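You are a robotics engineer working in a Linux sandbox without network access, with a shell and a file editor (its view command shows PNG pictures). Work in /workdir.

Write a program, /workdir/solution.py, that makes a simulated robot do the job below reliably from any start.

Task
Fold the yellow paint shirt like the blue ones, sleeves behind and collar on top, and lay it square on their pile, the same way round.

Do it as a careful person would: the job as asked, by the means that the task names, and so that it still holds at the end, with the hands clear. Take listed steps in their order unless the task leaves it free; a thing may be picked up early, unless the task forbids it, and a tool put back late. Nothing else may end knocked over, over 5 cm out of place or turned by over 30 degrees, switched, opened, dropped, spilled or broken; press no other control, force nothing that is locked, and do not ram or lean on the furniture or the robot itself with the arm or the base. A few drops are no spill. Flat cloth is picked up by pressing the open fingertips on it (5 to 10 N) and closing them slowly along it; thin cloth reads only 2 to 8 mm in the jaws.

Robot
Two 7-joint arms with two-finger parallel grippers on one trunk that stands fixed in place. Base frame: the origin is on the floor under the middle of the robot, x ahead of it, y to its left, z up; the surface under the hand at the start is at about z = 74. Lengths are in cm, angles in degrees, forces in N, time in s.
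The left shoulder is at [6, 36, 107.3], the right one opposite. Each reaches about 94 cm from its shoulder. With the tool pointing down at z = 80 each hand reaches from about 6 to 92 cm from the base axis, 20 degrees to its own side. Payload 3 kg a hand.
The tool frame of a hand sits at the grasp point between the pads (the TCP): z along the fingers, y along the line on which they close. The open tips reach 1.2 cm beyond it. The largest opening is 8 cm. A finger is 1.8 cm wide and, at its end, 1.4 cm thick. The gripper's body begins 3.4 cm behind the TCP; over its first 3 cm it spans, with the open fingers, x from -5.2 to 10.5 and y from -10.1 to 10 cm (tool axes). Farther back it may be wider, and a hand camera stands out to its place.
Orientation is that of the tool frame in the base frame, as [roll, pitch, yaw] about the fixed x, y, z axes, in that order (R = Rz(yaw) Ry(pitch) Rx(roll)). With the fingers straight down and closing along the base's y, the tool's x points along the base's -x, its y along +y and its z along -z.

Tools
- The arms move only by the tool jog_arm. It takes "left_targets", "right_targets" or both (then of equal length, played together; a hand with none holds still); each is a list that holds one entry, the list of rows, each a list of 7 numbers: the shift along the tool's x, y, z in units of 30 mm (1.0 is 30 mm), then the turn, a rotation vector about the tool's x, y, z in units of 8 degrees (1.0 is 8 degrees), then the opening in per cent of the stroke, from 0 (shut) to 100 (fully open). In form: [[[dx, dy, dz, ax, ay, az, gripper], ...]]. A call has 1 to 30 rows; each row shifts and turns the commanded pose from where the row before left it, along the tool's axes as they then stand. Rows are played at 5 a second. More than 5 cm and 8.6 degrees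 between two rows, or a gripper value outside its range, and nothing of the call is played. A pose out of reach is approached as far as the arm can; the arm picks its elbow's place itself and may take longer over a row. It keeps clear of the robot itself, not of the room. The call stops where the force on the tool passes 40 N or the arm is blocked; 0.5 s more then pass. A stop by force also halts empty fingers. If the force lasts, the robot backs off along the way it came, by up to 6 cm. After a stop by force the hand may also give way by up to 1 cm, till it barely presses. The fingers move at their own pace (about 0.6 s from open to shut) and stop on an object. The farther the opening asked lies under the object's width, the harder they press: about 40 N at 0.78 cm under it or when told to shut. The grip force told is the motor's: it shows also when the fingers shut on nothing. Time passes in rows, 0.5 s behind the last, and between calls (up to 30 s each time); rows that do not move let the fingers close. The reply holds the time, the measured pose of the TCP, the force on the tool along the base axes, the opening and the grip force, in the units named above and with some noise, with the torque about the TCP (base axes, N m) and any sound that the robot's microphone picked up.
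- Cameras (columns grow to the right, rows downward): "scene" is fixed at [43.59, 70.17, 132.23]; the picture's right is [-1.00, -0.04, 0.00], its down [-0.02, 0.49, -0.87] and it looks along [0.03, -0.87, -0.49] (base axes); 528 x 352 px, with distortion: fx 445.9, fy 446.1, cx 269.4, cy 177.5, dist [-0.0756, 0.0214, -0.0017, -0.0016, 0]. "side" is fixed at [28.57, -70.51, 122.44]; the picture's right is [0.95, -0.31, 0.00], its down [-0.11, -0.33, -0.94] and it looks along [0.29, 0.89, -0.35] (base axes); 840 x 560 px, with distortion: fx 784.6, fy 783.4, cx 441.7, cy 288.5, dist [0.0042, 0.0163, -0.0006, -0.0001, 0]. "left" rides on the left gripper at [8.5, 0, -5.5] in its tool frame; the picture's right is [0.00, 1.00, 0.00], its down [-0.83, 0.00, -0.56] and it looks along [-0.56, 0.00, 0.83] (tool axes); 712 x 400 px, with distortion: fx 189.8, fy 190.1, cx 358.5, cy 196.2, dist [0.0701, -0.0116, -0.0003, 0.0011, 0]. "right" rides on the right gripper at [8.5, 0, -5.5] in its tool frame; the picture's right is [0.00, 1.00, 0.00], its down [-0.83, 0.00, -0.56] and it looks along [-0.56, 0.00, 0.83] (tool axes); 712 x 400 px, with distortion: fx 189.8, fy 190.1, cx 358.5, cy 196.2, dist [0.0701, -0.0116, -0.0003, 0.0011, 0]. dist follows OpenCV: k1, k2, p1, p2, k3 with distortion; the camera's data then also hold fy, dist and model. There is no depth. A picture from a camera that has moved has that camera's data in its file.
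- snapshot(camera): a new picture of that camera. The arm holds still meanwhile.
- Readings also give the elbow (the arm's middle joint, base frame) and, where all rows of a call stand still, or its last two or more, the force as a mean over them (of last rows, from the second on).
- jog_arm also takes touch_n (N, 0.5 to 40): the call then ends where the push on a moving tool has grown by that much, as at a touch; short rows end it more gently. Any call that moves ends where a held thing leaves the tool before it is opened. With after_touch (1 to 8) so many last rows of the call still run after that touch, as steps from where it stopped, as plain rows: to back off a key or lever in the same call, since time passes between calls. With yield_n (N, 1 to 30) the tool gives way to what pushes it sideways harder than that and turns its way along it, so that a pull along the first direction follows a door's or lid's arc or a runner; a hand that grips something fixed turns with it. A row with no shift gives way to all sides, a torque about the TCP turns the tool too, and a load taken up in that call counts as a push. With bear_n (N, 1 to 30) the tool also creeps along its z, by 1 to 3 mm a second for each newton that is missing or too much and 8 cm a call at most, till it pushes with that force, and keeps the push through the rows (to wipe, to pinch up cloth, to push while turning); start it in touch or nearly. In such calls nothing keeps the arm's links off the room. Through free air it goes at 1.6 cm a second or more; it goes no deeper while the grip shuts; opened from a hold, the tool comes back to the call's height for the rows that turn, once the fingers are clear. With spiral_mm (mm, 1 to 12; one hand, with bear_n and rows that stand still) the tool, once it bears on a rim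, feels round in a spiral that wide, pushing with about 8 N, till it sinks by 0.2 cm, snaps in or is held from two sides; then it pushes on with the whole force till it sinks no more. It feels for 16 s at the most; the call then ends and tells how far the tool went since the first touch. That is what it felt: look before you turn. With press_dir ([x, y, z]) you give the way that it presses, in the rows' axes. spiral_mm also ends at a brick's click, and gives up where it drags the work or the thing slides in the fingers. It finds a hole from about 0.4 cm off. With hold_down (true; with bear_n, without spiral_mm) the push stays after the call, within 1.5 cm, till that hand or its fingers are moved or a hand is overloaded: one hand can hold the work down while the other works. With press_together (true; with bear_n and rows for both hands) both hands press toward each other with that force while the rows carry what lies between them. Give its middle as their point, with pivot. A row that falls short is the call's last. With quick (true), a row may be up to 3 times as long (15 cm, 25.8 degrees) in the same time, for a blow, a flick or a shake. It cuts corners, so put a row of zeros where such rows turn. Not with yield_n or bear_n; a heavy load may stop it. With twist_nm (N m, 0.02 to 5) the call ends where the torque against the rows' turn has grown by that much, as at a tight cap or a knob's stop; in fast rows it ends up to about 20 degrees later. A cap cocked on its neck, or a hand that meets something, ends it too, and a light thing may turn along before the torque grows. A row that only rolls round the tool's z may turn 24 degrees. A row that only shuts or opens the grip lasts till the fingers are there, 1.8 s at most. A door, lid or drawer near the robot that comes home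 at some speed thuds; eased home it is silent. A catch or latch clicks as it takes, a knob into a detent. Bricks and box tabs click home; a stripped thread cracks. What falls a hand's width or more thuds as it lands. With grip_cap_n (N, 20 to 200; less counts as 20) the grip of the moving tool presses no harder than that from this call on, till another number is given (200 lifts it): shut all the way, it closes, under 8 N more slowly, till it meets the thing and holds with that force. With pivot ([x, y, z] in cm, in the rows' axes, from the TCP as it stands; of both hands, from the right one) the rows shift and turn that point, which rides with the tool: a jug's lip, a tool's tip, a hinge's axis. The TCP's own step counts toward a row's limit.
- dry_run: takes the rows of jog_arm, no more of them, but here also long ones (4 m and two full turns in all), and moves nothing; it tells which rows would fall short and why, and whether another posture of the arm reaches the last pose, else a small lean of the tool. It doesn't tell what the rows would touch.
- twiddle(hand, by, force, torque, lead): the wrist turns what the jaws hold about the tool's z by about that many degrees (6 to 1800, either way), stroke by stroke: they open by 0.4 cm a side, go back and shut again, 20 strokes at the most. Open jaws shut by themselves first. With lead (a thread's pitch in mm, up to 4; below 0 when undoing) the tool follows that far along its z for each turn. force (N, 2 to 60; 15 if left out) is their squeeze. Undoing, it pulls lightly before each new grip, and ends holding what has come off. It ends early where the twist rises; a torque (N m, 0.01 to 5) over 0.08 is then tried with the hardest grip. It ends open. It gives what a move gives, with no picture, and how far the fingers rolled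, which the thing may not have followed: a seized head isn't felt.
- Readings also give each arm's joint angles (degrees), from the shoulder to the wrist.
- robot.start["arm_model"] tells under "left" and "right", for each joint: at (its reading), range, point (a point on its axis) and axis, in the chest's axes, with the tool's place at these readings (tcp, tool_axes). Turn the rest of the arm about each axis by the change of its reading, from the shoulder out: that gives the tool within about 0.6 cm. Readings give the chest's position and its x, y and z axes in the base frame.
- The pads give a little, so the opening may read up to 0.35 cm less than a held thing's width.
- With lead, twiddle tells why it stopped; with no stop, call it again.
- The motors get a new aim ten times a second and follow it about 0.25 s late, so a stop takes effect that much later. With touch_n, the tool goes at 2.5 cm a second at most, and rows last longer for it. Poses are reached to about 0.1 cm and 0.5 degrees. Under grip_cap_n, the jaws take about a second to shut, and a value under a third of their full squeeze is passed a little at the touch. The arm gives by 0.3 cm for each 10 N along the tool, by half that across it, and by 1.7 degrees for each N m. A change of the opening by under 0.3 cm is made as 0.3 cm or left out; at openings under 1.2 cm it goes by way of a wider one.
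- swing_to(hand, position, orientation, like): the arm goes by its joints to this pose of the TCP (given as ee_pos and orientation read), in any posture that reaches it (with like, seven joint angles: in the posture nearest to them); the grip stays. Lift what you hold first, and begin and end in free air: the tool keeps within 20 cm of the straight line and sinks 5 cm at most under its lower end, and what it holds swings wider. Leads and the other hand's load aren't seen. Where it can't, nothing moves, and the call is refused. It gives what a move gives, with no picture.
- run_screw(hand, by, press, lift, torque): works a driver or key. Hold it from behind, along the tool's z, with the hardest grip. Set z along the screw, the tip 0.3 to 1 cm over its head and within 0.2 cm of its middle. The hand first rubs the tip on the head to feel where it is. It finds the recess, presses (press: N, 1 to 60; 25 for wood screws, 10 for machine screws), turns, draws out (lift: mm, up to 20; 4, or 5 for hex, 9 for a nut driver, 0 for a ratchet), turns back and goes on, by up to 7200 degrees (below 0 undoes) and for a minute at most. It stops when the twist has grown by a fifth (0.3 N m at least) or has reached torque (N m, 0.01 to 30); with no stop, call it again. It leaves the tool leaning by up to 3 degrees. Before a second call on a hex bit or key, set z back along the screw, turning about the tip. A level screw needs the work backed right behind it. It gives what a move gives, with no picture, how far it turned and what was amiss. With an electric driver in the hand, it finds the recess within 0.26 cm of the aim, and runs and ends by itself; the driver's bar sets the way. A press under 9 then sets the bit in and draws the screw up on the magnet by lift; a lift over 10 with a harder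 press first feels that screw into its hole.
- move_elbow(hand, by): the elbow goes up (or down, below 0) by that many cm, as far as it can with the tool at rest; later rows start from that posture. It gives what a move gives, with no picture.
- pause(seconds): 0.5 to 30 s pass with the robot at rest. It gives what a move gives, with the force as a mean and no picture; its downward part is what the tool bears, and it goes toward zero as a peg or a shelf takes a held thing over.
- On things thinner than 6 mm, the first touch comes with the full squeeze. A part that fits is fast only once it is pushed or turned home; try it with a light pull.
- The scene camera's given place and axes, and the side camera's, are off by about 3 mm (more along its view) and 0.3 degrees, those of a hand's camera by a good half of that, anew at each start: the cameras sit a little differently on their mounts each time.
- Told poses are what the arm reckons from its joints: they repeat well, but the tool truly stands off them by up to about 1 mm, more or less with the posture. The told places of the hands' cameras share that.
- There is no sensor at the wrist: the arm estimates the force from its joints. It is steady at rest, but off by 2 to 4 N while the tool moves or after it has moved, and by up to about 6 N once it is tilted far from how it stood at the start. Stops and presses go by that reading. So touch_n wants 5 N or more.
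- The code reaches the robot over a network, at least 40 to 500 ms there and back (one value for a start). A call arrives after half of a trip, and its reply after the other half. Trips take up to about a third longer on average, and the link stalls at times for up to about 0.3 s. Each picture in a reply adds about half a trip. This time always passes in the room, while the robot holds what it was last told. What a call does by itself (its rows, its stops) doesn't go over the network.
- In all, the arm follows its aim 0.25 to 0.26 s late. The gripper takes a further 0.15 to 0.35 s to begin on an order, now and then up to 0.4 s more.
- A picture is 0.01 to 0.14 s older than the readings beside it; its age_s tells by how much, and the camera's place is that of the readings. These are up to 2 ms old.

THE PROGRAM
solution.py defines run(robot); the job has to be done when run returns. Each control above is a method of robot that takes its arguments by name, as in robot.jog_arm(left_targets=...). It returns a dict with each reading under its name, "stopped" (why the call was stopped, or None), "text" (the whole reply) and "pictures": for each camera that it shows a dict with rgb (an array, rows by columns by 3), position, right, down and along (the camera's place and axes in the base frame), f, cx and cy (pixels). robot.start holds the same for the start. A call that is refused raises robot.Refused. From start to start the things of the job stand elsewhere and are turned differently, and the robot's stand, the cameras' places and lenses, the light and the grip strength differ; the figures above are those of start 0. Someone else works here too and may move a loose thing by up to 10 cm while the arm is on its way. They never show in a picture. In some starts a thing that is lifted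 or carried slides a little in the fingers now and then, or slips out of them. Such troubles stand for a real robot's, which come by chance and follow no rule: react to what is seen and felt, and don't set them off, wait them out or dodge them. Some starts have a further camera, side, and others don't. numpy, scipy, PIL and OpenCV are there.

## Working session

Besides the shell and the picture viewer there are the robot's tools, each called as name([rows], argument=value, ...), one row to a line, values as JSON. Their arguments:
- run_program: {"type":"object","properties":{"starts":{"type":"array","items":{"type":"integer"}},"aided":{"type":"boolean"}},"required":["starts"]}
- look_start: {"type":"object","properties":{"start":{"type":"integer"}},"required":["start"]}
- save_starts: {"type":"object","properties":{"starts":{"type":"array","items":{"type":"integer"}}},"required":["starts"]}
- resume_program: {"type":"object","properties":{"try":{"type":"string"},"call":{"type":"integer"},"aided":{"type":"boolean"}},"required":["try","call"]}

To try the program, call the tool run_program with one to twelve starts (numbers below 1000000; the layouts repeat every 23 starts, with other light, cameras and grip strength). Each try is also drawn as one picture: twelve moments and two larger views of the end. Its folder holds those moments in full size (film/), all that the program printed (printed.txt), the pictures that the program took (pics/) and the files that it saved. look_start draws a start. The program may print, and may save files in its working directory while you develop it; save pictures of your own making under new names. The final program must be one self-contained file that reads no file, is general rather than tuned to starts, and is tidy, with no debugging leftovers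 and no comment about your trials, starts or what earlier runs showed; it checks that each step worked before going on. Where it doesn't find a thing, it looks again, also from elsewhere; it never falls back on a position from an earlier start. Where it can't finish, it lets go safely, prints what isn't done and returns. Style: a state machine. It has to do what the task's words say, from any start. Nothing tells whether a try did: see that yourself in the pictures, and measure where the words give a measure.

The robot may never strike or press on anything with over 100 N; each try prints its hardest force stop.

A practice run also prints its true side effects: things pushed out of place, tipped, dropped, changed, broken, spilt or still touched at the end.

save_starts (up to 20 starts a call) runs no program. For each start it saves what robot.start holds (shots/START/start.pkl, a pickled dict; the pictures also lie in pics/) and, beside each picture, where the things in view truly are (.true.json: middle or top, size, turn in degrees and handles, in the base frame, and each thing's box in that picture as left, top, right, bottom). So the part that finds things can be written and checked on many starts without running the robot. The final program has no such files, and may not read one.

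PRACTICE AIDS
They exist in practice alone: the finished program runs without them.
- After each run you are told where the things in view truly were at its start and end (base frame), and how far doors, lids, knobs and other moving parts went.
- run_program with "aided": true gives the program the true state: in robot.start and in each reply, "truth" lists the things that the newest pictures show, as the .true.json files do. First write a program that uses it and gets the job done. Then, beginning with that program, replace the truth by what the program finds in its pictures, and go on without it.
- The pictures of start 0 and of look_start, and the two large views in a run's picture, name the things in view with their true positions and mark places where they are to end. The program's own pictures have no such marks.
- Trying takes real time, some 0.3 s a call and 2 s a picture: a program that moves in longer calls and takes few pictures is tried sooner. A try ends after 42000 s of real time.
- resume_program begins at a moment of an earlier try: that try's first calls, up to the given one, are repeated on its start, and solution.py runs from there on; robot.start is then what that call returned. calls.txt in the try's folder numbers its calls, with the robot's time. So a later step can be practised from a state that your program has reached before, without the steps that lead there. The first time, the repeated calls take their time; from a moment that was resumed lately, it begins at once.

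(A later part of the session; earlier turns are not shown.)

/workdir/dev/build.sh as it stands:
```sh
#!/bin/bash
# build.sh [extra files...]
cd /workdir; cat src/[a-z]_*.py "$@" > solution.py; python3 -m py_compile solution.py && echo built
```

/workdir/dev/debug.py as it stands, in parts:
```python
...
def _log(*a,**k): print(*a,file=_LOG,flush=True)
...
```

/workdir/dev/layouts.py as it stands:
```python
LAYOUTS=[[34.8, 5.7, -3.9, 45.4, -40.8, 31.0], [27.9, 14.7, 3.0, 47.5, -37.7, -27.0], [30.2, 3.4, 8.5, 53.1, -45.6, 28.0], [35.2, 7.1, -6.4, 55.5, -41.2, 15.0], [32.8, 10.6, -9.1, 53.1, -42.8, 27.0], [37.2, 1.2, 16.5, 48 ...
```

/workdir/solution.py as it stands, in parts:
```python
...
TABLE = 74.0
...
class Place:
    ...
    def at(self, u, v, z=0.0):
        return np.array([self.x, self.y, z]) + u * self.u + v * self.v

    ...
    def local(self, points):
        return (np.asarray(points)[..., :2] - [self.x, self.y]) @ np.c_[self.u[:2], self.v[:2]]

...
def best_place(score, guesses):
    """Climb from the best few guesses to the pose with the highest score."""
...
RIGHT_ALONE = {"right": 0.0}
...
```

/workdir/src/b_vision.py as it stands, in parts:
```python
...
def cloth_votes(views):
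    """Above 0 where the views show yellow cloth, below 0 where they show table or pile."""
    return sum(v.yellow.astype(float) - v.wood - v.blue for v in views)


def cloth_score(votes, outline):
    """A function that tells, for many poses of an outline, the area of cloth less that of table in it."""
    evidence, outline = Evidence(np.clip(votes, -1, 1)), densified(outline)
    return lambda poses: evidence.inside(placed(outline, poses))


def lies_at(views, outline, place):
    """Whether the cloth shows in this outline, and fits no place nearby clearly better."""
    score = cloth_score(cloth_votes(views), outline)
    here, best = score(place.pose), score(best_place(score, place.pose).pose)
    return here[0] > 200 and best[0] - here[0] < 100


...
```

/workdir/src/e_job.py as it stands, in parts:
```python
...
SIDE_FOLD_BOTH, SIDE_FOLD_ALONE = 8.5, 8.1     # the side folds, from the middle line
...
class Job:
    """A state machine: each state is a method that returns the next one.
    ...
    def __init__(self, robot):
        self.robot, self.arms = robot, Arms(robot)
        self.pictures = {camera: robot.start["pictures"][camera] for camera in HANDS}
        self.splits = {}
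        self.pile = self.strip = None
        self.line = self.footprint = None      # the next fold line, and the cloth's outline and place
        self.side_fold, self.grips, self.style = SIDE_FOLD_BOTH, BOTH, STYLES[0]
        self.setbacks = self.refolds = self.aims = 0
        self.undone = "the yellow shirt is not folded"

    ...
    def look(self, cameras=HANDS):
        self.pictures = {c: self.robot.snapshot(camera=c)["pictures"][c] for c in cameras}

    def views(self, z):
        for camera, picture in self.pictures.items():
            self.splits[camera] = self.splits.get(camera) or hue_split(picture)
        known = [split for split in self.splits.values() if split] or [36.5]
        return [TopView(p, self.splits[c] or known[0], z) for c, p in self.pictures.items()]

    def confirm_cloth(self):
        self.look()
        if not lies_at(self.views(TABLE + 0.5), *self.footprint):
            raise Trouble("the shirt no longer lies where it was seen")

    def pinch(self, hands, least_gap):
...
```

```bash
cd /workdir && python3 - <<'EOF'
s=open('src/e_job.py').read()
s=s.replace('''        self.look()
        if not lies_at(self.views(TABLE + 0.5), *self.footprint):
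            raise''','''        self.look()
        if self.doubts < 3 and not lies_at(self.views(TABLE + 0.5), *self.footprint):
            self.doubts += 1
            raise''')
s=s.replace("self.setbacks = self.refolds = self.aims = 0","self.setbacks = self.doubts = self.refolds = self.aims = 0")
open('src/e_job.py','w').write(s)
EOF
cat >> dev/debug.py <<'EOF'
def _traced(name,show):
    f=globals()[name]
    def g(*a,**k):
        r=f(*a,**k); _log('   >',name,show(r,*a)); return r
    globals()[name]=g
def _gain(r,views,outline,place):
    sc=cloth_score(cloth_votes(views),outline); b=best_place(sc,place.pose)
    return r,np.round([sc(place.pose)[0],sc(b.pose)[0]-sc(place.pose)[0],*place.local(b.at(0,0)),b.heading-place.heading],1)
_traced('lies_at',_gain)
_traced('find_shirt',lambda r,*a:f'{r[0]} {r[1]:.2f}')
_traced('find_pile',lambda r,*a:f'{r[0]} {r[1]:.2f}')
_traced('find_packet',lambda r,*a:r and f'{r} fill {r.fill:.2f} print {r.print_area:.0f} {np.round(r.print_at,1)}')
_traced('faults_of',lambda r,p,q:(r,np.round(q.local(p.place.at(0,0)),1)))
_check=Job.check
def check(self):
    r=_check(self)
    for c in ('side','scene'):
        with suppress(Exception): self.robot.snapshot(camera=c)
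    return r
Job.check=check
EOF
cat > dev/var.py <<'EOF'

_no=lambda pile:False
A=dict(both_reach=_no,SIDE_FOLD_ALONE=8.2,RIGHT_ALONE={'right':1.3})
B=dict(both_reach=_no,SIDE_FOLD_ALONE=8.2,RIGHT_ALONE={'right':-1.3})
C=dict(both_reach=_no,SIDE_FOLD_ALONE=7.9)
VARIANTS={15:A,4:A,14:B,9:B,12:C,16:C}
_run2=run
def run(robot):
    b=max([t for t in robot.start['truth'] if 'blue' in t['name']],key=lambda t:t['centre'][2])
    i=int(np.argmin([np.hypot(L[3]-b['centre'][0],L[4]-b['centre'][1])+abs(L[5]-b['yaw']-90) for L in LAYOUTS]))
    _log('layout',i,VARIANTS.get(i)); globals().update(VARIANTS.get(i,{}))
    _run2(robot)
EOF
dev/build.sh dev/debug.py dev/layouts.py dev/var.py; python3 -m pyflakes solution.py 2>/dev/null | head
```

```text
built
```

run_program(starts=[230,232,241,250,252,240,245,234,244,239,242,246], aided=true)

```text
start 230: the program ran to its end; ended at 84 s after 43 calls; force stops 0; side effects: none; picture: runs/016_start230/film.png
truly, at the start (base frame, cm): yellow paint shirt middle [57.9, 4.1, 74.2], its own corners (two of the hem, then the upper outer ends) [[35.9, 22.3, 74.2], [33.7, -11.0, 74.2], [67.6, -21.9, 74.3], [71.1, 28.5, 74.3]], the middle of its top edge [78.1, 2.7, 74.2], 100% lying open; folded blue paint shirt middle [45.4, -40.8, 77.1], turned -59.0 degrees; folded blue paint shirt middle [45.9, -40.3, 75.0], turned -61.0 degrees
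truly, at the end (base frame, cm): yellow paint shirt middle [44.6, -41.5, 79.7], its own corners (two of the hem, then the upper outer ends) [[48.6, -34.8, 79.6], [52.4, -38.7, 78.9], [46.7, -38.7, 78.7], [51.7, -45.2, 80.3]], the middle of its top edge [54.3, -34.8, 78.3], 27% lying open; folded blue paint shirt middle [45.4, -40.8, 77.1], turned -59.0 degrees; folded blue paint shirt middle [45.9, -40.3, 75.0], turned -61.0 degrees
Setback in lay: a move ended 7.7 cm short.
The folded shirt measures 22.0 by 18.2 cm at (45.2, -41.1) at 32.8 degrees; the pile is at (45.2, -40.6) at 32.8 degrees.
Done: the yellow shirt lies folded on the pile.

start 232: the program ran to its end; ended at 82 s after 33 calls; force stops 0; side effects: none; picture: runs/016_start232/film.png
truly, at the start (base frame, cm): yellow paint shirt middle [53.1, 6.8, 74.2], its own corners (two of the hem, then the upper outer ends) [[27.8, 19.9, 74.2], [32.6, -13.0, 74.2], [68.1, -16.5, 74.3], [60.8, 33.4, 74.3]], the middle of its top edge [73.2, 9.8, 74.2], 100% lying open; folded blue paint shirt middle [53.1, -45.6, 77.1], turned -62.0 degrees; folded blue paint shirt middle [53.8, -45.1, 75.0], turned -64.0 degrees
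truly, at the end (base frame, cm): yellow paint shirt middle [53.1, -45.7, 79.9], its own corners (two of the hem, then the upper outer ends) [[58.8, -37.9, 78.7], [61.2, -43.1, 79.3], [57.7, -41.6, 79.6], [59.8, -49.8, 81.0]], the middle of its top edge [61.2, -39.7, 78.3], 26% lying open; folded blue paint shirt middle [53.1, -45.6, 77.1], turned -62.0 degrees; folded blue paint shirt middle [53.8, -45.1, 75.0], turned -64.0 degrees
truly, parts that move: door lever turns from 0 (shut) to 40 (open) degrees: -0 at the start, -0 to -0 on the way, -0 at the end
The folded shirt measures 20.7 by 18.0 cm at (53.6, -45.3) at 30.4 degrees; the pile is at (53.3, -45.3) at 27.9 degrees.
Done: the yellow shirt lies folded on the pile.

start 241: the program ran to its end; ended at 68 s after 33 calls; force stops 0; side effects: none; picture: runs/016_start241/film.png
truly, at the start (base frame, cm): yellow paint shirt middle [54.7, 6.6, 74.2], its own corners (two of the hem, then the upper outer ends) [[35.6, 27.8, 74.2], [28.5, -4.7, 74.2], [60.5, -20.5, 74.3], [71.3, 28.8, 74.3]], the middle of its top edge [74.5, 2.3, 74.2], 100% lying open; folded blue paint shirt middle [50.0, -44.2, 77.1], turned -100.0 degrees; folded blue paint shirt middle [51.0, -44.4, 75.0], turned -102.0 degrees
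truly, at the end (base frame, cm): yellow paint shirt middle [49.4, -43.1, 79.6], its own corners (two of the hem, then the upper outer ends) [[56.8, -41.6, 78.7], [55.0, -45.8, 79.9], [53.5, -45.1, 79.2], [57.3, -42.5, 78.3]], the middle of its top edge [60.5, -45.1, 78.3], 29% lying open; folded blue paint shirt middle [50.0, -44.2, 77.1], turned -100.0 degrees; folded blue paint shirt middle [51.0, -44.4, 75.0], turned -102.0 degrees
truly, parts that move: door lever turns from 0 (shut) to 40 (open) degrees: -0 at the start, -0 to -0 on the way, -0 at the end
The folded shirt measures 22.0 by 20.2 cm at (49.8, -43.1) at -9.2 degrees; the pile is at (49.9, -44.1) at -8.8 degrees.
Done: the yellow shirt lies folded on the pile.

start 250: the program ran to its end; ended at 81 s after 36 calls; force stops 0; side effects: none; picture: runs/016_start250/film.png
truly, at the start (base frame, cm): yellow paint shirt middle [53.5, 7.8, 74.2], its own corners (two of the hem, then the upper outer ends) [[33.3, 28.0, 74.2], [28.0, -4.9, 74.2], [60.8, -18.9, 74.3], [68.9, 30.9, 74.3]], the middle of its top edge [73.5, 4.6, 74.2], 100% lying open; folded blue paint shirt middle [42.6, -40.3, 77.1], turned -75.0 degrees; folded blue paint shirt middle [43.6, -39.1, 75.0], turned -78.0 degrees
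truly, at the end (base frame, cm): yellow paint shirt middle [42.0, -40.4, 79.7], its own corners (two of the hem, then the upper outer ends) [[48.4, -37.0, 79.9], [49.6, -39.4, 78.8], [47.9, -38.9, 79.2], [49.4, -43.2, 80.9]], the middle of its top edge [52.1, -37.1, 78.3], 27% lying open; folded blue paint shirt middle [42.6, -40.3, 77.1], turned -75.0 degrees; folded blue paint shirt middle [43.6, -39.1, 75.0], turned -78.0 degrees
truly, parts that move: door lever turns from 0 (shut) to 40 (open) degrees: -0 at the start, -0 to -0 on the way, -0 at the end
The folded shirt measures 20.8 by 19.2 cm at (42.2, -40.6) at 16.2 degrees; the pile is at (42.5, -40.1) at 16.7 degrees.
Done: the yellow shirt lies folded on the pile.

start 252: the program ran to its end; ended at 86 s after 39 calls; force stops 0; side effects: none; picture: runs/016_start252/film.png
truly, at the start (base frame, cm): yellow paint shirt middle [57.1, 7.4, 74.2], its own corners (two of the hem, then the upper outer ends) [[31.2, 19.3, 74.2], [37.6, -13.4, 74.2], [73.3, -15.1, 74.3], [63.4, 34.4, 74.3]], the middle of its top edge [77.0, 11.4, 74.2], 100% lying open; folded blue paint shirt middle [51.5, -39.3, 77.1], turned -110.0 degrees; folded blue paint shirt middle [52.4, -38.9, 75.0], turned -113.0 degrees
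truly, at the end (base frame, cm): yellow paint shirt middle [50.6, -39.1, 79.7], its own corners (two of the hem, then the upper outer ends) [[57.6, -40.0, 79.5], [55.8, -43.4, 78.8], [55.1, -40.2, 79.3], [53.0, -45.6, 80.9]], the middle of its top edge [61.0, -43.6, 78.3], 28% lying open; folded blue paint shirt middle [51.5, -39.3, 77.1], turned -110.0 degrees; folded blue paint shirt middle [52.4, -38.9, 75.0], turned -113.0 degrees
truly, parts that move: door lever turns from 0 (shut) to 40 (open) degrees: -0 at the start, -0 to -0 on the way, -0 at the end
The folded shirt measures 21.1 by 18.5 cm at (51.0, -39.5) at -20.9 degrees; the pile is at (51.6, -39.1) at -19.9 degrees.
Done: the yellow shirt lies folded on the pile.

start 240: the program ran to its end; ended at 75 s after 36 calls; force stops 0; side effects: none; picture: runs/016_start240/film.png
truly, at the start (base frame, cm): yellow paint shirt middle [51.3, -7.8, 74.2], its own corners (two of the hem, then the upper outer ends) [[28.6, 9.4, 74.2], [27.7, -23.8, 74.2], [62.1, -33.3, 74.3], [63.4, 17.1, 74.3]], the middle of its top edge [71.6, -8.3, 74.2], 100% lying open; folded blue paint shirt middle [43.3, -48.7, 77.1], turned -95.0 degrees; folded blue paint shirt middle [44.3, -48.9, 75.0], turned -98.0 degrees
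truly, at the end (base frame, cm): yellow paint shirt middle [42.6, -48.6, 79.8], its own corners (two of the hem, then the upper outer ends) [[50.2, -46.4, 78.3], [50.4, -52.9, 78.9], [46.7, -48.2, 79.8], [47.7, -54.1, 81.8]], the middle of its top edge [53.4, -50.0, 78.3], 26% lying open; folded blue paint shirt middle [43.3, -48.7, 77.1], turned -95.0 degrees; folded blue paint shirt middle [44.3, -48.9, 75.0], turned -98.0 degrees
The folded shirt measures 21.0 by 18.4 cm at (43.5, -48.9) at -5.3 degrees; the pile is at (43.4, -48.5) at -3.3 degrees.
Done: the yellow shirt lies folded on the pile.

start 245: the program ran to its end; ended at 61 s after 32 calls; force stops 0; side effects: none; picture: runs/016_start245/film.png
truly, at the start (base frame, cm): yellow paint shirt middle [54.2, 0.7, 74.2], its own corners (two of the hem, then the upper outer ends) [[30.8, 17.0, 74.2], [31.3, -16.3, 74.2], [66.1, -24.3, 74.3], [65.3, 26.1, 74.3]], the middle of its top edge [74.5, 1.1, 74.2], 100% lying open; folded blue paint shirt middle [60.7, -50.6, 77.1], turned -85.0 degrees; folded blue paint shirt middle [61.9, -49.9, 75.0], turned -87.0 degrees
truly, at the end (base frame, cm): yellow paint shirt middle [61.8, -49.0, 79.9], its own corners (two of the hem, then the upper outer ends) [[67.6, -46.7, 79.3], [66.2, -44.4, 78.3], [64.9, -50.9, 78.3], [67.4, -53.7, 81.4]], the middle of its top edge [72.5, -48.4, 77.6], 25% lying open; folded blue paint shirt middle [60.7, -50.6, 77.1], turned -85.0 degrees
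truly, parts that move: door lever turns from 0 (shut) to 40 (open) degrees: -0 at the start, -0 to -0 on the way, -0 at the end
The folded shirt measures 24.2 by 17.1 cm at (62.5, -49.4) at 9.2 degrees; the pile is at (60.7, -50.4) at 4.7 degrees.
Not done: the yellow shirt is on the pile, but it is not smooth and square.

start 234: the program ran to its end; ended at 81 s after 44 calls; force stops 0; side effects: none; picture: runs/016_start234/film.png
truly, at the start (base frame, cm): yellow paint shirt middle [55.7, 6.9, 74.2], its own corners (two of the hem, then the upper outer ends) [[35.4, 27.0, 74.2], [30.2, -5.9, 74.2], [63.1, -19.8, 74.3], [71.0, 30.0, 74.3]], the middle of its top edge [75.7, 3.7, 74.2], 100% lying open; folded blue paint shirt middle [53.1, -42.8, 77.1], turned -63.0 degrees; folded blue paint shirt middle [53.7, -42.3, 75.0], turned -66.0 degrees
truly, at the end (base frame, cm): yellow paint shirt middle [52.7, -41.6, 79.9], its own corners (two of the hem, then the upper outer ends) [[58.0, -34.8, 79.6], [54.3, -39.4, 78.3], [59.3, -46.9, 78.3], [58.2, -44.8, 79.6]], the middle of its top edge [60.7, -39.1, 78.3], 25% lying open; folded blue paint shirt middle [53.1, -42.8, 77.1], turned -63.0 degrees; folded blue paint shirt middle [53.7, -42.3, 75.0], turned -66.0 degrees
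The folded shirt measures 22.2 by 19.0 cm at (53.4, -42.8) at 32.6 degrees; the pile is at (52.9, -42.7) at 25.6 degrees.
Not done: the yellow shirt is on the pile, but it is not smooth and square.

start 244: the program ran to its end; ended at 71 s after 32 calls; force stops 0; side effects: none; picture: runs/016_start244/film.png
truly, at the start (base frame, cm): yellow paint shirt middle [52.3, 2.6, 74.2], its own corners (two of the hem, then the upper outer ends) [[29.4, 19.7, 74.2], [28.9, -13.6, 74.2], [63.4, -22.8, 74.3], [64.2, 27.6, 74.3]], the middle of its top edge [72.6, 2.3, 74.2], 100% lying open; folded blue paint shirt middle [54.1, -46.3, 77.1], turned -107.0 degrees; folded blue paint shirt middle [55.1, -46.2, 75.0], turned -109.0 degrees
truly, at the end (base frame, cm): yellow paint shirt middle [53.9, -47.2, 79.9], its own corners (two of the hem, then the upper outer ends) [[60.7, -48.3, 79.2], [60.2, -50.0, 79.2], [59.5, -46.9, 80.1], [55.5, -55.6, 80.2]], the middle of its top edge [63.9, -51.7, 78.3], 25% lying open; folded blue paint shirt middle [54.1, -46.3, 77.1], turned -107.0 degrees; folded blue paint shirt middle [55.1, -46.2, 75.0], turned -109.0 degrees
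truly, parts that move: door lever turns from 0 (shut) to 40 (open) degrees: -0 at the start, -0 to -0 on the way, -0 at the end
The folded shirt measures 21.1 by 17.2 cm at (54.8, -47.7) at -23.1 degrees; the pile is at (54.6, -46.2) at -17.6 degrees.
Done: the yellow shirt lies folded on the pile.

start 239: the program ran to its end; ended at 83 s after 35 calls; force stops 0; side effects: none; picture: runs/016_start239/film.png
truly, at the start (base frame, cm): yellow paint shirt middle [56.3, 12.5, 74.2], its own corners (two of the hem, then the upper outer ends) [[40.0, 35.9, 74.2], [28.9, 4.5, 74.2], [58.7, -15.1, 74.3], [75.5, 32.5, 74.3]], the middle of its top edge [75.4, 5.8, 74.2], 100% lying open; folded blue paint shirt middle [47.5, -37.7, 77.1], turned -90.0 degrees; folded blue paint shirt middle [48.5, -37.4, 75.0], turned -92.0 degrees
truly, at the end (base frame, cm): yellow paint shirt middle [46.3, -40.0, 80.1], its own corners (two of the hem, then the upper outer ends) [[49.9, -36.2, 78.3], [54.5, -40.8, 80.6], [51.1, -37.0, 81.0], [47.4, -48.0, 79.4]], the middle of its top edge [56.5, -44.6, 80.3], 23% lying open; folded blue paint shirt middle [47.5, -37.7, 77.1], turned -90.0 degrees; folded blue paint shirt middle [48.5, -37.4, 75.0], turned -92.0 degrees
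The folded shirt measures 21.5 by 16.8 cm at (47.4, -40.2) at -16.1 degrees; the pile is at (47.6, -37.8) at -0.6 degrees.
Not done: the yellow shirt is on the pile, but it is off the pile's edges and it lies askew.

start 242: the program ran to its end; ended at 71 s after 35 calls; force stops 0; side effects: none; picture: runs/016_start242/film.png
truly, at the start (base frame, cm): yellow paint shirt middle [53.8, 3.7, 74.2], its own corners (two of the hem, then the upper outer ends) [[32.3, 22.4, 74.2], [29.2, -10.7, 74.2], [62.9, -22.5, 74.3], [67.6, 27.7, 74.3]], the middle of its top edge [74.0, 1.8, 74.2], 100% lying open; folded blue paint shirt middle [45.1, -36.7, 77.1], turned -100.0 degrees; folded blue paint shirt middle [46.1, -37.0, 75.0], turned -103.0 degrees
truly, at the end (base frame, cm): yellow paint shirt middle [44.9, -36.6, 80.0], its own corners (two of the hem, then the upper outer ends) [[52.0, -37.7, 79.1], [52.2, -42.0, 79.9], [53.5, -33.9, 78.4], [48.7, -41.0, 82.3]], the middle of its top edge [54.2, -39.5, 78.5], 23% lying open; folded blue paint shirt middle [45.1, -36.7, 77.1], turned -100.0 degrees; folded blue paint shirt middle [46.1, -37.0, 75.0], turned -103.0 degrees
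truly, parts that move: door lever turns from 0 (shut) to 40 (open) degrees: -0 at the start, -0 to -0 on the way, -0 at the end
The folded shirt measures 22.3 by 16.3 cm at (45.7, -36.5) at -5.0 degrees; the pile is at (45.2, -36.6) at -10.5 degrees.
Not done: the yellow shirt is on the pile, but it is not of the pile's size.

start 246: the program ran to its end; ended at 84 s after 32 calls; force stops 0; side effects: none; picture: runs/016_start246/film.png
truly, at the start (base frame, cm): yellow paint shirt middle [50.7, 1.7, 74.2], its own corners (two of the hem, then the upper outer ends) [[27.0, 17.6, 74.2], [28.1, -15.7, 74.2], [63.0, -23.0, 74.3], [60.9, 27.1, 74.3]], the middle of its top edge [70.9, 2.5, 74.2], 100% lying open; folded blue paint shirt middle [53.8, -41.2, 77.1], turned -64.0 degrees; folded blue paint shirt middle [54.5, -40.7, 75.0], turned -67.0 degrees
truly, at the end (base frame, cm): yellow paint shirt middle [53.4, -41.4, 79.9], its own corners (two of the hem, then the upper outer ends) [[59.7, -37.5, 79.5], [60.9, -39.5, 79.0], [58.5, -38.9, 80.2], [59.9, -45.4, 80.5]], the middle of its top edge [63.0, -35.8, 78.3], 25% lying open; folded blue paint shirt middle [53.8, -41.2, 77.1], turned -64.0 degrees; folded blue paint shirt middle [54.5, -40.7, 75.0], turned -67.0 degrees
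The folded shirt measures 21.4 by 17.2 cm at (54.2, -41.1) at 27.9 degrees; the pile is at (53.9, -41.2) at 24.9 degrees.
Done: the yellow shirt lies folded on the pile.
```

```bash
cd /workdir && ls && ls runs | tail -30 && wc -l src/*.py && cat src/e_job.py
```

```text
__pycache__
dev
pics
runs
shots
solution.py
src
start0
013_start15
013_start19
013_start3
013_start5
013_start8
014_start0
014_start1
014_start11
014_start14
014_start15
014_start18
014_start20
014_start22
014_start5
014_start6
014_start7
014_start8
015_start0
016_start230
016_start232
016_start234
016_start239
016_start240
016_start241
016_start242
016_start244
016_start245
016_start246
016_start250
016_start252
  103 src/a_geometry.py
  243 src/b_vision.py
  102 src/c_arms.py
   96 src/d_poses.py
  259 src/e_job.py
  803 total
# ---------------------------------------------------------------- the job

HOLDS_FLAPS = 0.5        # the least jaw gap with the folded-in sides caught as well
SIDE_FOLD_BOTH, SIDE_FOLD_ALONE = 8.5, 8.1     # the side folds, from the middle line
PINCH_OPENING, ALONE_OPENING = 90, 100
BOARD = Place(50, 33, 3)     # where both arms can draw the shirt out to the right
OUTLOOKS = (
    {"left": (np.array([50, 32, 104]), down(-90)), "right": (np.array([43, -38, 106]), down(0))},
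    {"left": (np.array([54, 18, 108]), down(-60)), "right": (np.array([52, -46, 106]), down(70))},
    {"left": (np.array([60, 36, 106]), down(-110)), "right": (np.array([50, -10, 106]), down(60))},
)
MOST_SETBACKS = 5


class Job:
    """A state machine: each state is a method that returns the next one.

    survey -> take_side -> fold_sides -> take_middle -> carry -> aim -> lay -> check
    Any Trouble leads through let_go back to survey, which tells from the
    pictures how far the work has come.
    """

    def __init__(self, robot):
        self.robot, self.arms = robot, Arms(robot)
        self.pictures = {camera: robot.start["pictures"][camera] for camera in HANDS}
        self.splits = {}
        self.pile = self.strip = None
        self.line = self.footprint = None      # the next fold line, and the cloth's outline and place
        self.side_fold, self.grips, self.style = SIDE_FOLD_BOTH, BOTH, STYLES[0]
        self.setbacks = self.doubts = self.refolds = self.aims = 0
        self.undone = "the yellow shirt is not folded"

    # ------------------------------------------------------------ helpers

    def look(self, cameras=HANDS):
        self.pictures = {c: self.robot.snapshot(camera=c)["pictures"][c] for c in cameras}

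    def views(self, z):
        for camera, picture in self.pictures.items():
            self.splits[camera] = self.splits.get(camera) or hue_split(picture)
        known = [split for split in self.splits.values() if split] or [36.5]
        return [TopView(p, self.splits[c] or known[0], z) for c, p in self.pictures.items()]

    def confirm_cloth(self):
        self.look()
        if self.doubts < 3 and not lies_at(self.views(TABLE + 0.5), *self.footprint):
            self.doubts += 1
            raise Trouble("the shirt no longer lies where it was seen")

    def pinch(self, hands, least_gap):
        """Press the open fingertips on the cloth and close them slowly along it."""
        arms = self.arms
        arms.grip(hands, arms.opening[hands[0]], rows=4, bear_n=7.5)
        arms.grip(hands, 0, rows=4, bear_n=7.5)
        if arms.reading["stopped"] or max(map(arms.gap, hands)) > 1.2:
            arms.grip(hands, 0, rows=2, bear_n=7.5)
        if min(map(arms.gap, hands)) < least_gap:
            raise Trouble("the fingers caught too little cloth")

    def over_pile(self, *points):
        return [over_pile(self.pile, point, self.grips, self.style) for point in points]

    def choose_style(self, *ways_before):
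        for self.style in STYLES:
            if self.arms.reaches(*ways_before, *self.over_pile(LOOKING, *LAYING, *LEAVING)):
                return True
        self.style = STYLES[0]
        return False

    def way_to_pile(self):
        return (across(self.line, TABLE + 27, self.grips),
                across(Place(58, -5, self.pile.heading / 2), TABLE + 28, self.grips))

    def recognise(self):
        """The state that goes on from how the shirt lies in the pictures, if any."""
        shirt, match = find_shirt(self.views(TABLE + 0.3))
        if match > 0.88:
            self.side_fold = SIDE_FOLD_BOTH if both_reach(self.pile) else SIDE_FOLD_ALONE
            self.line, self.footprint = shirt.moved(np.mean(SIDE_GRIP_U), self.side_fold), (SHIRT, shirt)
            return self.take_side
        cloth = find_packet(self.views(TABLE + 0.7), 0)
        if cloth is None:
            return None
        if not cloth.place.differs(self.pile, 12, 180):
            return self.check
        if not (40 < cloth.length < 48 and cloth.print_area > 30 and cloth.print_at[0] > 2):
            return None
        self.strip, self.footprint = cloth, (cloth.outline, cloth.place)
        neat = 16.6 < cloth.width < 20.5 and cloth.fill > 0.94 and abs(cloth.print_at[1]) < 1.8
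        if neat or self.refolds >= 2:
            return self.take_middle
        print(f"The sides are not folded evenly ({cloth}); folding them again.")
        self.refolds += 1
        self.line = cloth.place.moved(np.mean(SIDE_GRIP_U) - cloth.length / 2, cloth.width / 2 - 1.5)
        return self.take_side

    # ------------------------------------------------------------ states

    def survey(self):
        """Find the pile and the shirt, from further places while one of them is unclear."""
        best, state = 0.5, None
        for outlook in OUTLOOKS if self.setbacks else (None, *OUTLOOKS):
            if outlook:
                self.arms.move(opened(outlook, 100))
                self.look()
            pile, shown = find_pile(self.views(PILE_TOP - 0.7))
            if shown > best:
                self.pile, best = pile, shown
            if self.pile:
                state = self.recognise() or state
            if state and (best > 0.85 or state == self.check):
                break
        if not state:
            self.undone += ": it does not lie flat in view" if self.pile else ": the pile is not in view"
        return state

    def take_side(self):
        """Pinch the left fold line at the hem and at the shoulder."""
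        line = self.line
        self.arms.move({"left": (np.array([58, 25, 98]), down(-90), 50),
                        "right": (np.array([42, -10, 98]), down(line.heading), 50)},
                       along_side(line, TABLE + 12))
        self.confirm_cloth()
        self.arms.move(along_side(line, TABLE + 2.1))
        self.pinch(HANDS, HOLDS_CLOTH)
        self.arms.move(along_side(line, TABLE + 6), step=3)
        return self.fold_sides

    def fold_sides(self):
        """Let the left side fall behind, draw the shirt out face down and turn it back over the right side."""
        def held(right, height, tilt=0):
            return along_side(BOARD, TABLE + height, -right, tilt)

        pile_edge = max(self.pile.at(*corner)[1] for corner in FOLDED)
        far = BOARD.y - np.clip(pile_edge + 6, -10, -2)
        end = far + 1.6 - 4 * self.side_fold
        self.arms.move(along_side(self.line, TABLE + 26, -4), held(3, 37, 20), held(0, 37, 20), step=3)
        self.arms.move(held(2, 35.5, 20), held(8, 32, 20), held(far - 6, 8), held(far, 3.5), step=2.2)
        self.arms.move(held(far - 7, 9.5), held(end + 6, 9.5), held(end + 1, 4.2), held(end, 2.6), step=2.2)
        self.arms.move(opened(held(end - 0.3, 2.7), 30))
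        middle = BOARD.moved(1.5, -end - self.side_fold)
        self.arms.move(held(end - 1.7, 4), held(end - 1.7, 12),
                       {h: (middle.at(0, 17 * SIDE[h], TABLE + 30), leaning(middle, h, 0, 0), 100) for h in HANDS})
        self.look()
        self.undone = "the yellow shirt is only partly folded"
        state = self.recognise()
        if not state:
            raise Trouble("the shirt does not lie as a strip")
        return state

    def take_middle(self):
        """Pinch the cross fold, with the right hand alone where the left cannot reach the pile."""
        self.line = line = self.strip.place.moved(HALF_FOLD_U - self.strip.length / 2, 0)
        self.grips = BOTH
        self.arms.move(opened(across(line, TABLE + 15, BOTH), PINCH_OPENING))
        if not (both_reach(self.pile) and self.choose_style(*self.way_to_pile())):
            self.grips = RIGHT_ALONE
            self.arms.move({"left": OUTLOOKS[0]["left"], **opened(across(line, TABLE + 15, self.grips), ALONE_OPENING)})
            if not self.choose_style(*self.way_to_pile()):
                self.undone += ": the pile is out of reach"
                return self.withdraw
        self.confirm_cloth()
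        self.arms.move(across(line, TABLE + 2.6, self.grips))
        self.pinch(tuple(self.grips), HOLDS_FLAPS if self.setbacks < 3 else HOLDS_CLOTH)
        return self.carry

    def carry(self):
        """Lift the strip, so that it hangs folded in half, and bring it over the pile."""
        lifted, halfway = self.way_to_pile()
        self.arms.move(lifted, step=2.5)
        self.arms.move(halfway, *self.over_pile(LOOKING), step=3.5, turn=6)
        self.aims = 0
        return self.aim

    def aim(self):
        """Look at the pile once more, and follow it if it has been moved."""
        self.aims += 1
        self.look(tuple(self.grips))
        seen, shown = find_pile(self.views(PILE_TOP - 0.7), self.pile)
        if shown > 0.3 and not seen.differs(self.pile, 1.5, 6):
            self.pile = self.pile.halfway_to(seen)
            return self.lay
        if self.aims > 4:
            raise Trouble("the pile cannot be seen clearly")
        if shown > 0.3:
            self.pile = seen
            self.choose_style()
        self.arms.move(*self.over_pile(LOOKING if shown > 0.3 else (LOOKING[0] - 4 * self.aims, 30, 30)), step=3, turn=6)
        return self.aim

    def lay(self):
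        """Set the collar end down and lay the fold back to the pile's near edge."""
        self.arms.move(*self.over_pile(*LAYING), step=2)
        self.undone = "the yellow shirt does not lie neatly on the pile"
        self.arms.move(opened(*self.over_pile(LAYING[-1]), 35))
        self.arms.move(*self.over_pile(*LEAVING), step=2)
        if "left" in self.grips:
            pile = self.pile
            self.arms.move({"left": (pile.at(-5, 24, PILE_TOP + 20), leaning(pile, "left", 15, 25)),
                            "right": (pile.at(-3, -10, PILE_TOP + 20), leaning(pile, "right", 0, 10))})
        return self.check

    def check(self):
        """Measure the folded shirt against the pile, with the hands clear."""
        pile = self.pile
        self.arms.move(opened({"left": OUTLOOKS[0]["left"],
                               "right": (pile.at(-1, 0, PILE_TOP + 29), down(pile.heading))}, 100))
        self.look(("right",))
        packet = find_packet(self.views(PILE_TOP + 1.0), pile.heading)
        if packet is None:
            raise Trouble("the shirt is not on the pile")
        faults = faults_of(packet, pile)
        self.undone = f"the yellow shirt is on the pile, but {' and '.join(faults)}" if faults else None
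        print(f"The folded shirt measures {packet}; the pile is at {pile}.")
        return None

    def let_go(self):
        """Put down what the hands hold, and look at things anew."""
        arms = self.arms
        shut = [h for h in HANDS if arms.opening[h] == 0]
        if any(map(arms.holds, shut)):
            near_pile = any(np.linalg.norm(self.pile.local(arms.position(h))) < 25 for h in shut)
            floor = (PILE_TOP if near_pile else TABLE) + 5
            with suppress(Trouble):
                arms.move({h: arms.raised(h, min(floor, arms.position(h)[2])) for h in shut}, step=3)
        if shut:
            arms.grip(shut, 50, rows=2)
        self.withdraw()
        return self.survey if self.setbacks <= MOST_SETBACKS else None

    def withdraw(self):
        """Lift the hands clear of the table."""
        arms = self.arms
        with suppress(Trouble):
            arms.move({h: arms.raised(h, max(TABLE + 22, arms.position(h)[2])) for h in HANDS})


def faults_of(packet, pile):
    """In what the folded shirt differs from those under it."""
    size = np.array([packet.length, packet.width])
    edges = np.abs(pile.local(packet.place.at(0, 0))) + np.abs(size - FOLDED_SIZE) / 2
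    tests = {"it is not of the pile's size": np.abs(size - FOLDED_SIZE).max() > 2.5,
             "it is off the pile's edges": edges.max() > 2.5,
             "it lies askew": abs(wrap(packet.place.heading - pile.heading)) > 8,
             "it is not smooth and square": packet.fill < 0.9 or packet.print_area < 75}
    return [fault for fault, failed in tests.items() if failed]


def run(robot):
    job = Job(robot)
    state = job.survey
    while state:
        try:
            state = state()
        except (Trouble, robot.Refused) as trouble:
            print(f"Setback in {state.__name__}: {trouble}.")
            job.setbacks += 1
            state = job.let_go if job.setbacks <= MOST_SETBACKS + 1 else None
    print(f"Not done: {job.undone}." if job.undone else "Done: the yellow shirt lies folded on the pile.")
```

```bash
cd /workdir && cat src/a_geometry.py src/c_arms.py src/d_poses.py
```

```text
"""Fold the yellow shirt like the blue ones and lay it on their pile.

Both hands pinch the left fold line, lay the shirt face down and roll it back,
which puts both sleeves behind.  They then pinch the strip across its middle,
so that it hangs folded in half, and lay it on the pile, collar first.
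Lengths are in cm and angles in degrees.  In a shirt's own frame, u runs from
the hem (or the fold) to the collar and v to the left.
"""
from contextlib import suppress
from dataclasses import dataclass

import cv2
import numpy as np
from scipy.ndimage import map_coordinates
from scipy.spatial.transform import Rotation

HANDS = ("left", "right")
UP = np.array([0.0, 0.0, 1.0])
TABLE = 74.0


def mirrored(half):
    """A symmetric outline, anticlockwise, from its left half."""
    half = np.array(half, float)
    return np.vstack([half * [1, -1], half[-2::-1]])


def ellipse(u, along, across):
    t = np.linspace(0, 2 * np.pi, 24, endpoint=False)
    return np.c_[u + along * np.cos(t), across * np.sin(t)]


# The open shirt, from the middle of its hem.
SHIRT = mirrored([(0, 16.6), (26, 16.6), (24.7, 20.3), (33.6, 25.7),
                  (40.6, 14), (44.6, 5.5), (43.4, 0)])
SHIRT_LENGTH = 44.6
PRINT_U = 28.4
# A folded shirt of the pile, from its middle.
FOLDED = mirrored([(-11.2, 7.8), (-9.5, 9.2), (8.6, 9.0), (11.1, 5.2), (10.2, 0)])
FOLDED_PRINT_U = -4.8
FOLDED_SIZE = (22.9, 18.9)
PILE_TOP = TABLE + 4.2


# ---------------------------------------------------------------- geometry

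def unit(angle):
    return np.array([np.cos(np.radians(angle)), np.sin(np.radians(angle)), 0.0])


def about(axis, angle):
    return Rotation.from_rotvec(np.radians(angle) * np.asarray(axis)).as_matrix()


def down(yaw):
    """Fingers down; at yaw 0 they close along y and the camera is behind them."""
    return about(UP, yaw) @ np.diag([-1.0, 1.0, -1.0])


def wrap(angle):
    return (angle + 180) % 360 - 180


@dataclass
class Place:
    """A point on the table and a heading."""
    x: float
    y: float
    heading: float

    @property
    def u(self):
        return unit(self.heading)

    @property
    def v(self):
        return unit(self.heading + 90)

    @property
    def pose(self):
        return np.array([[self.x, self.y, self.heading]])

    def at(self, u, v, z=0.0):
        return np.array([self.x, self.y, z]) + u * self.u + v * self.v

    def moved(self, u, v, turn=0.0):
        return Place(*self.at(u, v)[:2], self.heading + turn)

    def local(self, points):
        return (np.asarray(points)[..., :2] - [self.x, self.y]) @ np.c_[self.u[:2], self.v[:2]]

    def halfway_to(self, other):
        return Place((self.x + other.x) / 2, (self.y + other.y) / 2,
                     self.heading + wrap(other.heading - self.heading) / 2)

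    def differs(self, other, shift, turn):
        return (np.hypot(self.x - other.x, self.y - other.y) > shift
                or abs(wrap(self.heading - other.heading)) > turn)

    def __str__(self):
        return f"({self.x:.1f}, {self.y:.1f}) at {self.heading:.1f} degrees"


# ---------------------------------------------------------------- arms

HOLDS_CLOTH = 0.15       # the least jaw gap with cloth in it


class Trouble(Exception):
    """A step did not work."""


class Arms:
    """Both arms, moved through waypoints: dicts of hand -> (position, rotation[, opening])."""

    def __init__(self, robot):
        self.robot, self.reading = robot, robot.start
        self.opening = {h: 0.0 if self.gap(h) < 1.2 else min(100.0, self.gap(h) / 0.08) for h in HANDS}

    def gap(self, hand):
        return self.reading[hand + "_finger_gap"]

    def holds(self, hand):
        return self.opening[hand] == 0 and self.gap(hand) >= HOLDS_CLOTH

    def position(self, hand):
        return np.array(self.reading[hand + "_ee_pos"], float)

    def rotation(self, hand):
        return Rotation.from_euler("xyz", self.reading[hand + "_orientation"], degrees=True).as_matrix()

    def pose(self, hand):
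        return self.position(hand), self.rotation(hand)

    def raised(self, hand, z):
        return np.append(self.position(hand)[:2], z), self.rotation(hand)

    def rows(self, hand, poses, limited=True):
        position, rotation = self.pose(hand)
        rows = []
        for goal, turned, opening in poses:
            shift = rotation.T @ (goal - position)
            turn = Rotation.from_matrix(rotation.T @ turned).as_rotvec(degrees=True)
            if limited:
                shift *= min(1, 4.9 / max(np.linalg.norm(shift), 1e-9))
                turn *= min(1, 8.5 / max(np.linalg.norm(turn), 1e-9))
            rows.append([float(n) for n in (*shift / 3, *turn / 8, np.clip(opening, 0, 100))])
            position = position + rotation @ shift
            rotation = rotation @ Rotation.from_rotvec(turn, degrees=True).as_matrix()
        return [rows]

    def tracks(self, ways, step, turn):
        """The waypoints cut into rows of at most that step and turn."""
        now = {h: (*self.pose(h), self.opening[h]) for h in ways[0]}
        tracks = {h: [] for h in now}
        for way in ways:
            goal = {h: (*way[h], now[h][2])[:3] for h in now}
            spin = {h: Rotation.from_matrix(now[h][1].T @ goal[h][1]).as_rotvec() for h in now}
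            count = int(np.ceil(max(max(np.linalg.norm(goal[h][0] - now[h][0]) / step,
                                        np.degrees(np.linalg.norm(spin[h])) / turn, 1) for h in now)))
            for h, (position, rotation, opening) in now.items():
                tracks[h] += [(position + t * (goal[h][0] - position),
                               rotation @ Rotation.from_rotvec(t * spin[h]).as_matrix(),
                               opening + t * (goal[h][2] - opening))
                              for t in np.arange(1, count + 1) / count]
            now = goal
        return tracks

    def move(self, *ways, step=4.5, turn=8.0):
        """Follow the waypoints; where an arm stalls at a row, go on with the next few."""
        tracks, stalls = self.tracks(ways, step, turn), 0
        while True:
            part = {h: track[:30] for h, track in tracks.items()}
            self.jog({h: self.rows(h, poses) for h, poses in part.items()})
            stopped = self.reading["stopped"]
            if any(self.opening[h] == 0 and not self.holds(h) for h in part):
                raise Trouble("the shirt slipped out of the fingers")
            if stopped and "near the" not in stopped and "left the tool" not in stopped:
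                raise Trouble(stopped)
            misses = np.max([[np.linalg.norm(self.position(h) - pose[0]) for pose in poses]
                             for h, poses in part.items()], axis=0)
            arrived = misses[-1] < 1.2 and not stopped
            stalls += not arrived
            if stalls > 3:
                raise Trouble(f"a move ended {misses[-1]:.1f} cm short")
            done = len(misses) if arrived else min(misses.argmin() + 1, len(misses) - 1)
            tracks = {h: track[done:] for h, track in tracks.items()}
            if not all(tracks.values()):
                return

    def grip(self, hands, opening, rows=1, **options):
        self.jog({h: [[[0.0] * 6 + [float(o)] for o in np.linspace(self.opening[h], opening, rows + 1)[1:]]]
                  for h in hands}, **options)

    def jog(self, rows, **options):
        self.reading = self.robot.jog_arm(**{h + "_targets": r for h, r in rows.items()}, **options)
        for hand, played in rows.items():
            self.opening[hand] = played[0][-1][6]

    def reaches(self, *ways):
        rows = {h + "_targets": self.rows(h, [(*way[h][:2], 50) for way in ways], limited=False)
                for h in ways[0]}
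        return "fall short" not in self.robot.dry_run(**rows)["text"]


# ---------------------------------------------------------------- hand poses

SHOULDER = {"left": np.array([6, 36, 107.3]), "right": np.array([6, -36, 107.3])}
SIDE = {"left": 1, "right": -1}
HAND_LENGTH, WRIST_OFFSET = 20.7, 8.8
LONGEST_ARM, SHORTEST_ARM = 71.1, 36.5     # from shoulder to wrist, with a margin

SIDE_GRIP_U = (2.0, 39.5)     # where the right and the left hand hold the side fold
HALF_FOLD_U = 21.0            # the cross fold, from the hem
BOTH = {"left": 5.2, "right": -5.2}        # where the hands hold the cross fold
RIGHT_ALONE = {"right": 0.0}
# The cross fold's way over the pile, as (u, height, lean of the fingers).
LOOKING = (2, 24, 40)
LAYING = ((10.5, 23, 50), (9.5, 20, 50), (3.5, 15, 45), (-4, 7, 35), (-6.8, 4.3, 32), (-8.5, 2.8, 30))
LEAVING = ((-9.8, 4.2, 28), (-9, 9, 25))


@dataclass
class Style:
    """One of several postures for two hands that work close together."""
    left_roll: float
    right_roll: float
    lean: float


STYLES = (Style(26, 25, 0.55), Style(36, 32, 0), Style(20, 25, 1))


def along_side(line, z, v=0.0, tilt=0.0):
    """The hands at the two ends of a side fold, cameras outward, fingers tilted to the left."""
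    half = (SIDE_GRIP_U[1] - SIDE_GRIP_U[0]) / 2
    return {"left": (line.at(half, v, z), about(line.u, tilt) @ down(line.heading - 180)),
            "right": (line.at(-half, v, z), about(line.u, tilt) @ down(line.heading))}


def leaning(place, hand, lean, roll):
    """Fingers that close along u, lean toward the collar and are rolled inward."""
    return (about(place.v, -lean) @ about(place.u, -SIDE[hand] * roll)
            @ down(place.heading - SIDE[hand] * 90))


def across(line, z, grips):
    """The hands on the cross fold, cameras outward; two of them roll apart."""
    roll = 15 if len(grips) == 2 else 0
    return {h: (line.at(0, v, z), leaning(line, h, 0, roll)) for h, v in grips.items()}


def from_shoulder(hand, position, rotation):
    """The vector from the shoulder to the back of the hand."""
    return position - HAND_LENGTH * rotation[:, 2] - SHOULDER[hand]


def stretch(hand, position, rotation):
    """The least distance from shoulder to wrist that this pose allows."""
    arm = from_shoulder(hand, position, rotation)
    along = arm @ rotation[:, 2]
    return np.hypot(along, np.sqrt(arm @ arm - along ** 2) - WRIST_OFFSET)


def left_over_pile(pile, u, v, z, lean, least_roll):
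    """The left hand rolled as far as its reach needs, and set back where that is not enough."""
    for back in np.arange(0, 25, 0.25):
        for roll in np.linspace(least_roll, 42, 7):
            pose = pile.at(u - back, v, z), leaning(pile, "left", lean, roll)
            if stretch("left", *pose) <= LONGEST_ARM:
                return pose, back
    return pose, back


def over_pile(pile, point, grips, style):
    """The cross fold held over the pile."""
    u, height, lean = point
    way, roll = {}, 0
    if "left" in grips:
        left_lean = lean if height > 10 else lean * style.lean
        way["left"], back = left_over_pile(pile, u, grips["left"], PILE_TOP + height, left_lean, style.left_roll)
        u, roll = u - back, style.right_roll
    position = pile.at(u, grips["right"], PILE_TOP + height)
    for right_lean in np.linspace(min(lean, 30), 0, 13):
        way["right"] = position, leaning(pile, "right", right_lean, roll)
        if np.linalg.norm(from_shoulder("right", *way["right"])) >= SHORTEST_ARM:
            break
    return way


def both_reach(pile):
    """Whether the left hand can follow the way over the pile closely enough."""
    style = STYLES[0]
    short = [u - pile.local(over_pile(pile, (u, *rest), BOTH, style)["left"][0])[0] for u, *rest in LAYING]
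    return max(short) < 3.8 and short[-1] < 0.5


def opened(way, opening):
    return {hand: (*pose[:2], opening) for hand, pose in way.items()}
```

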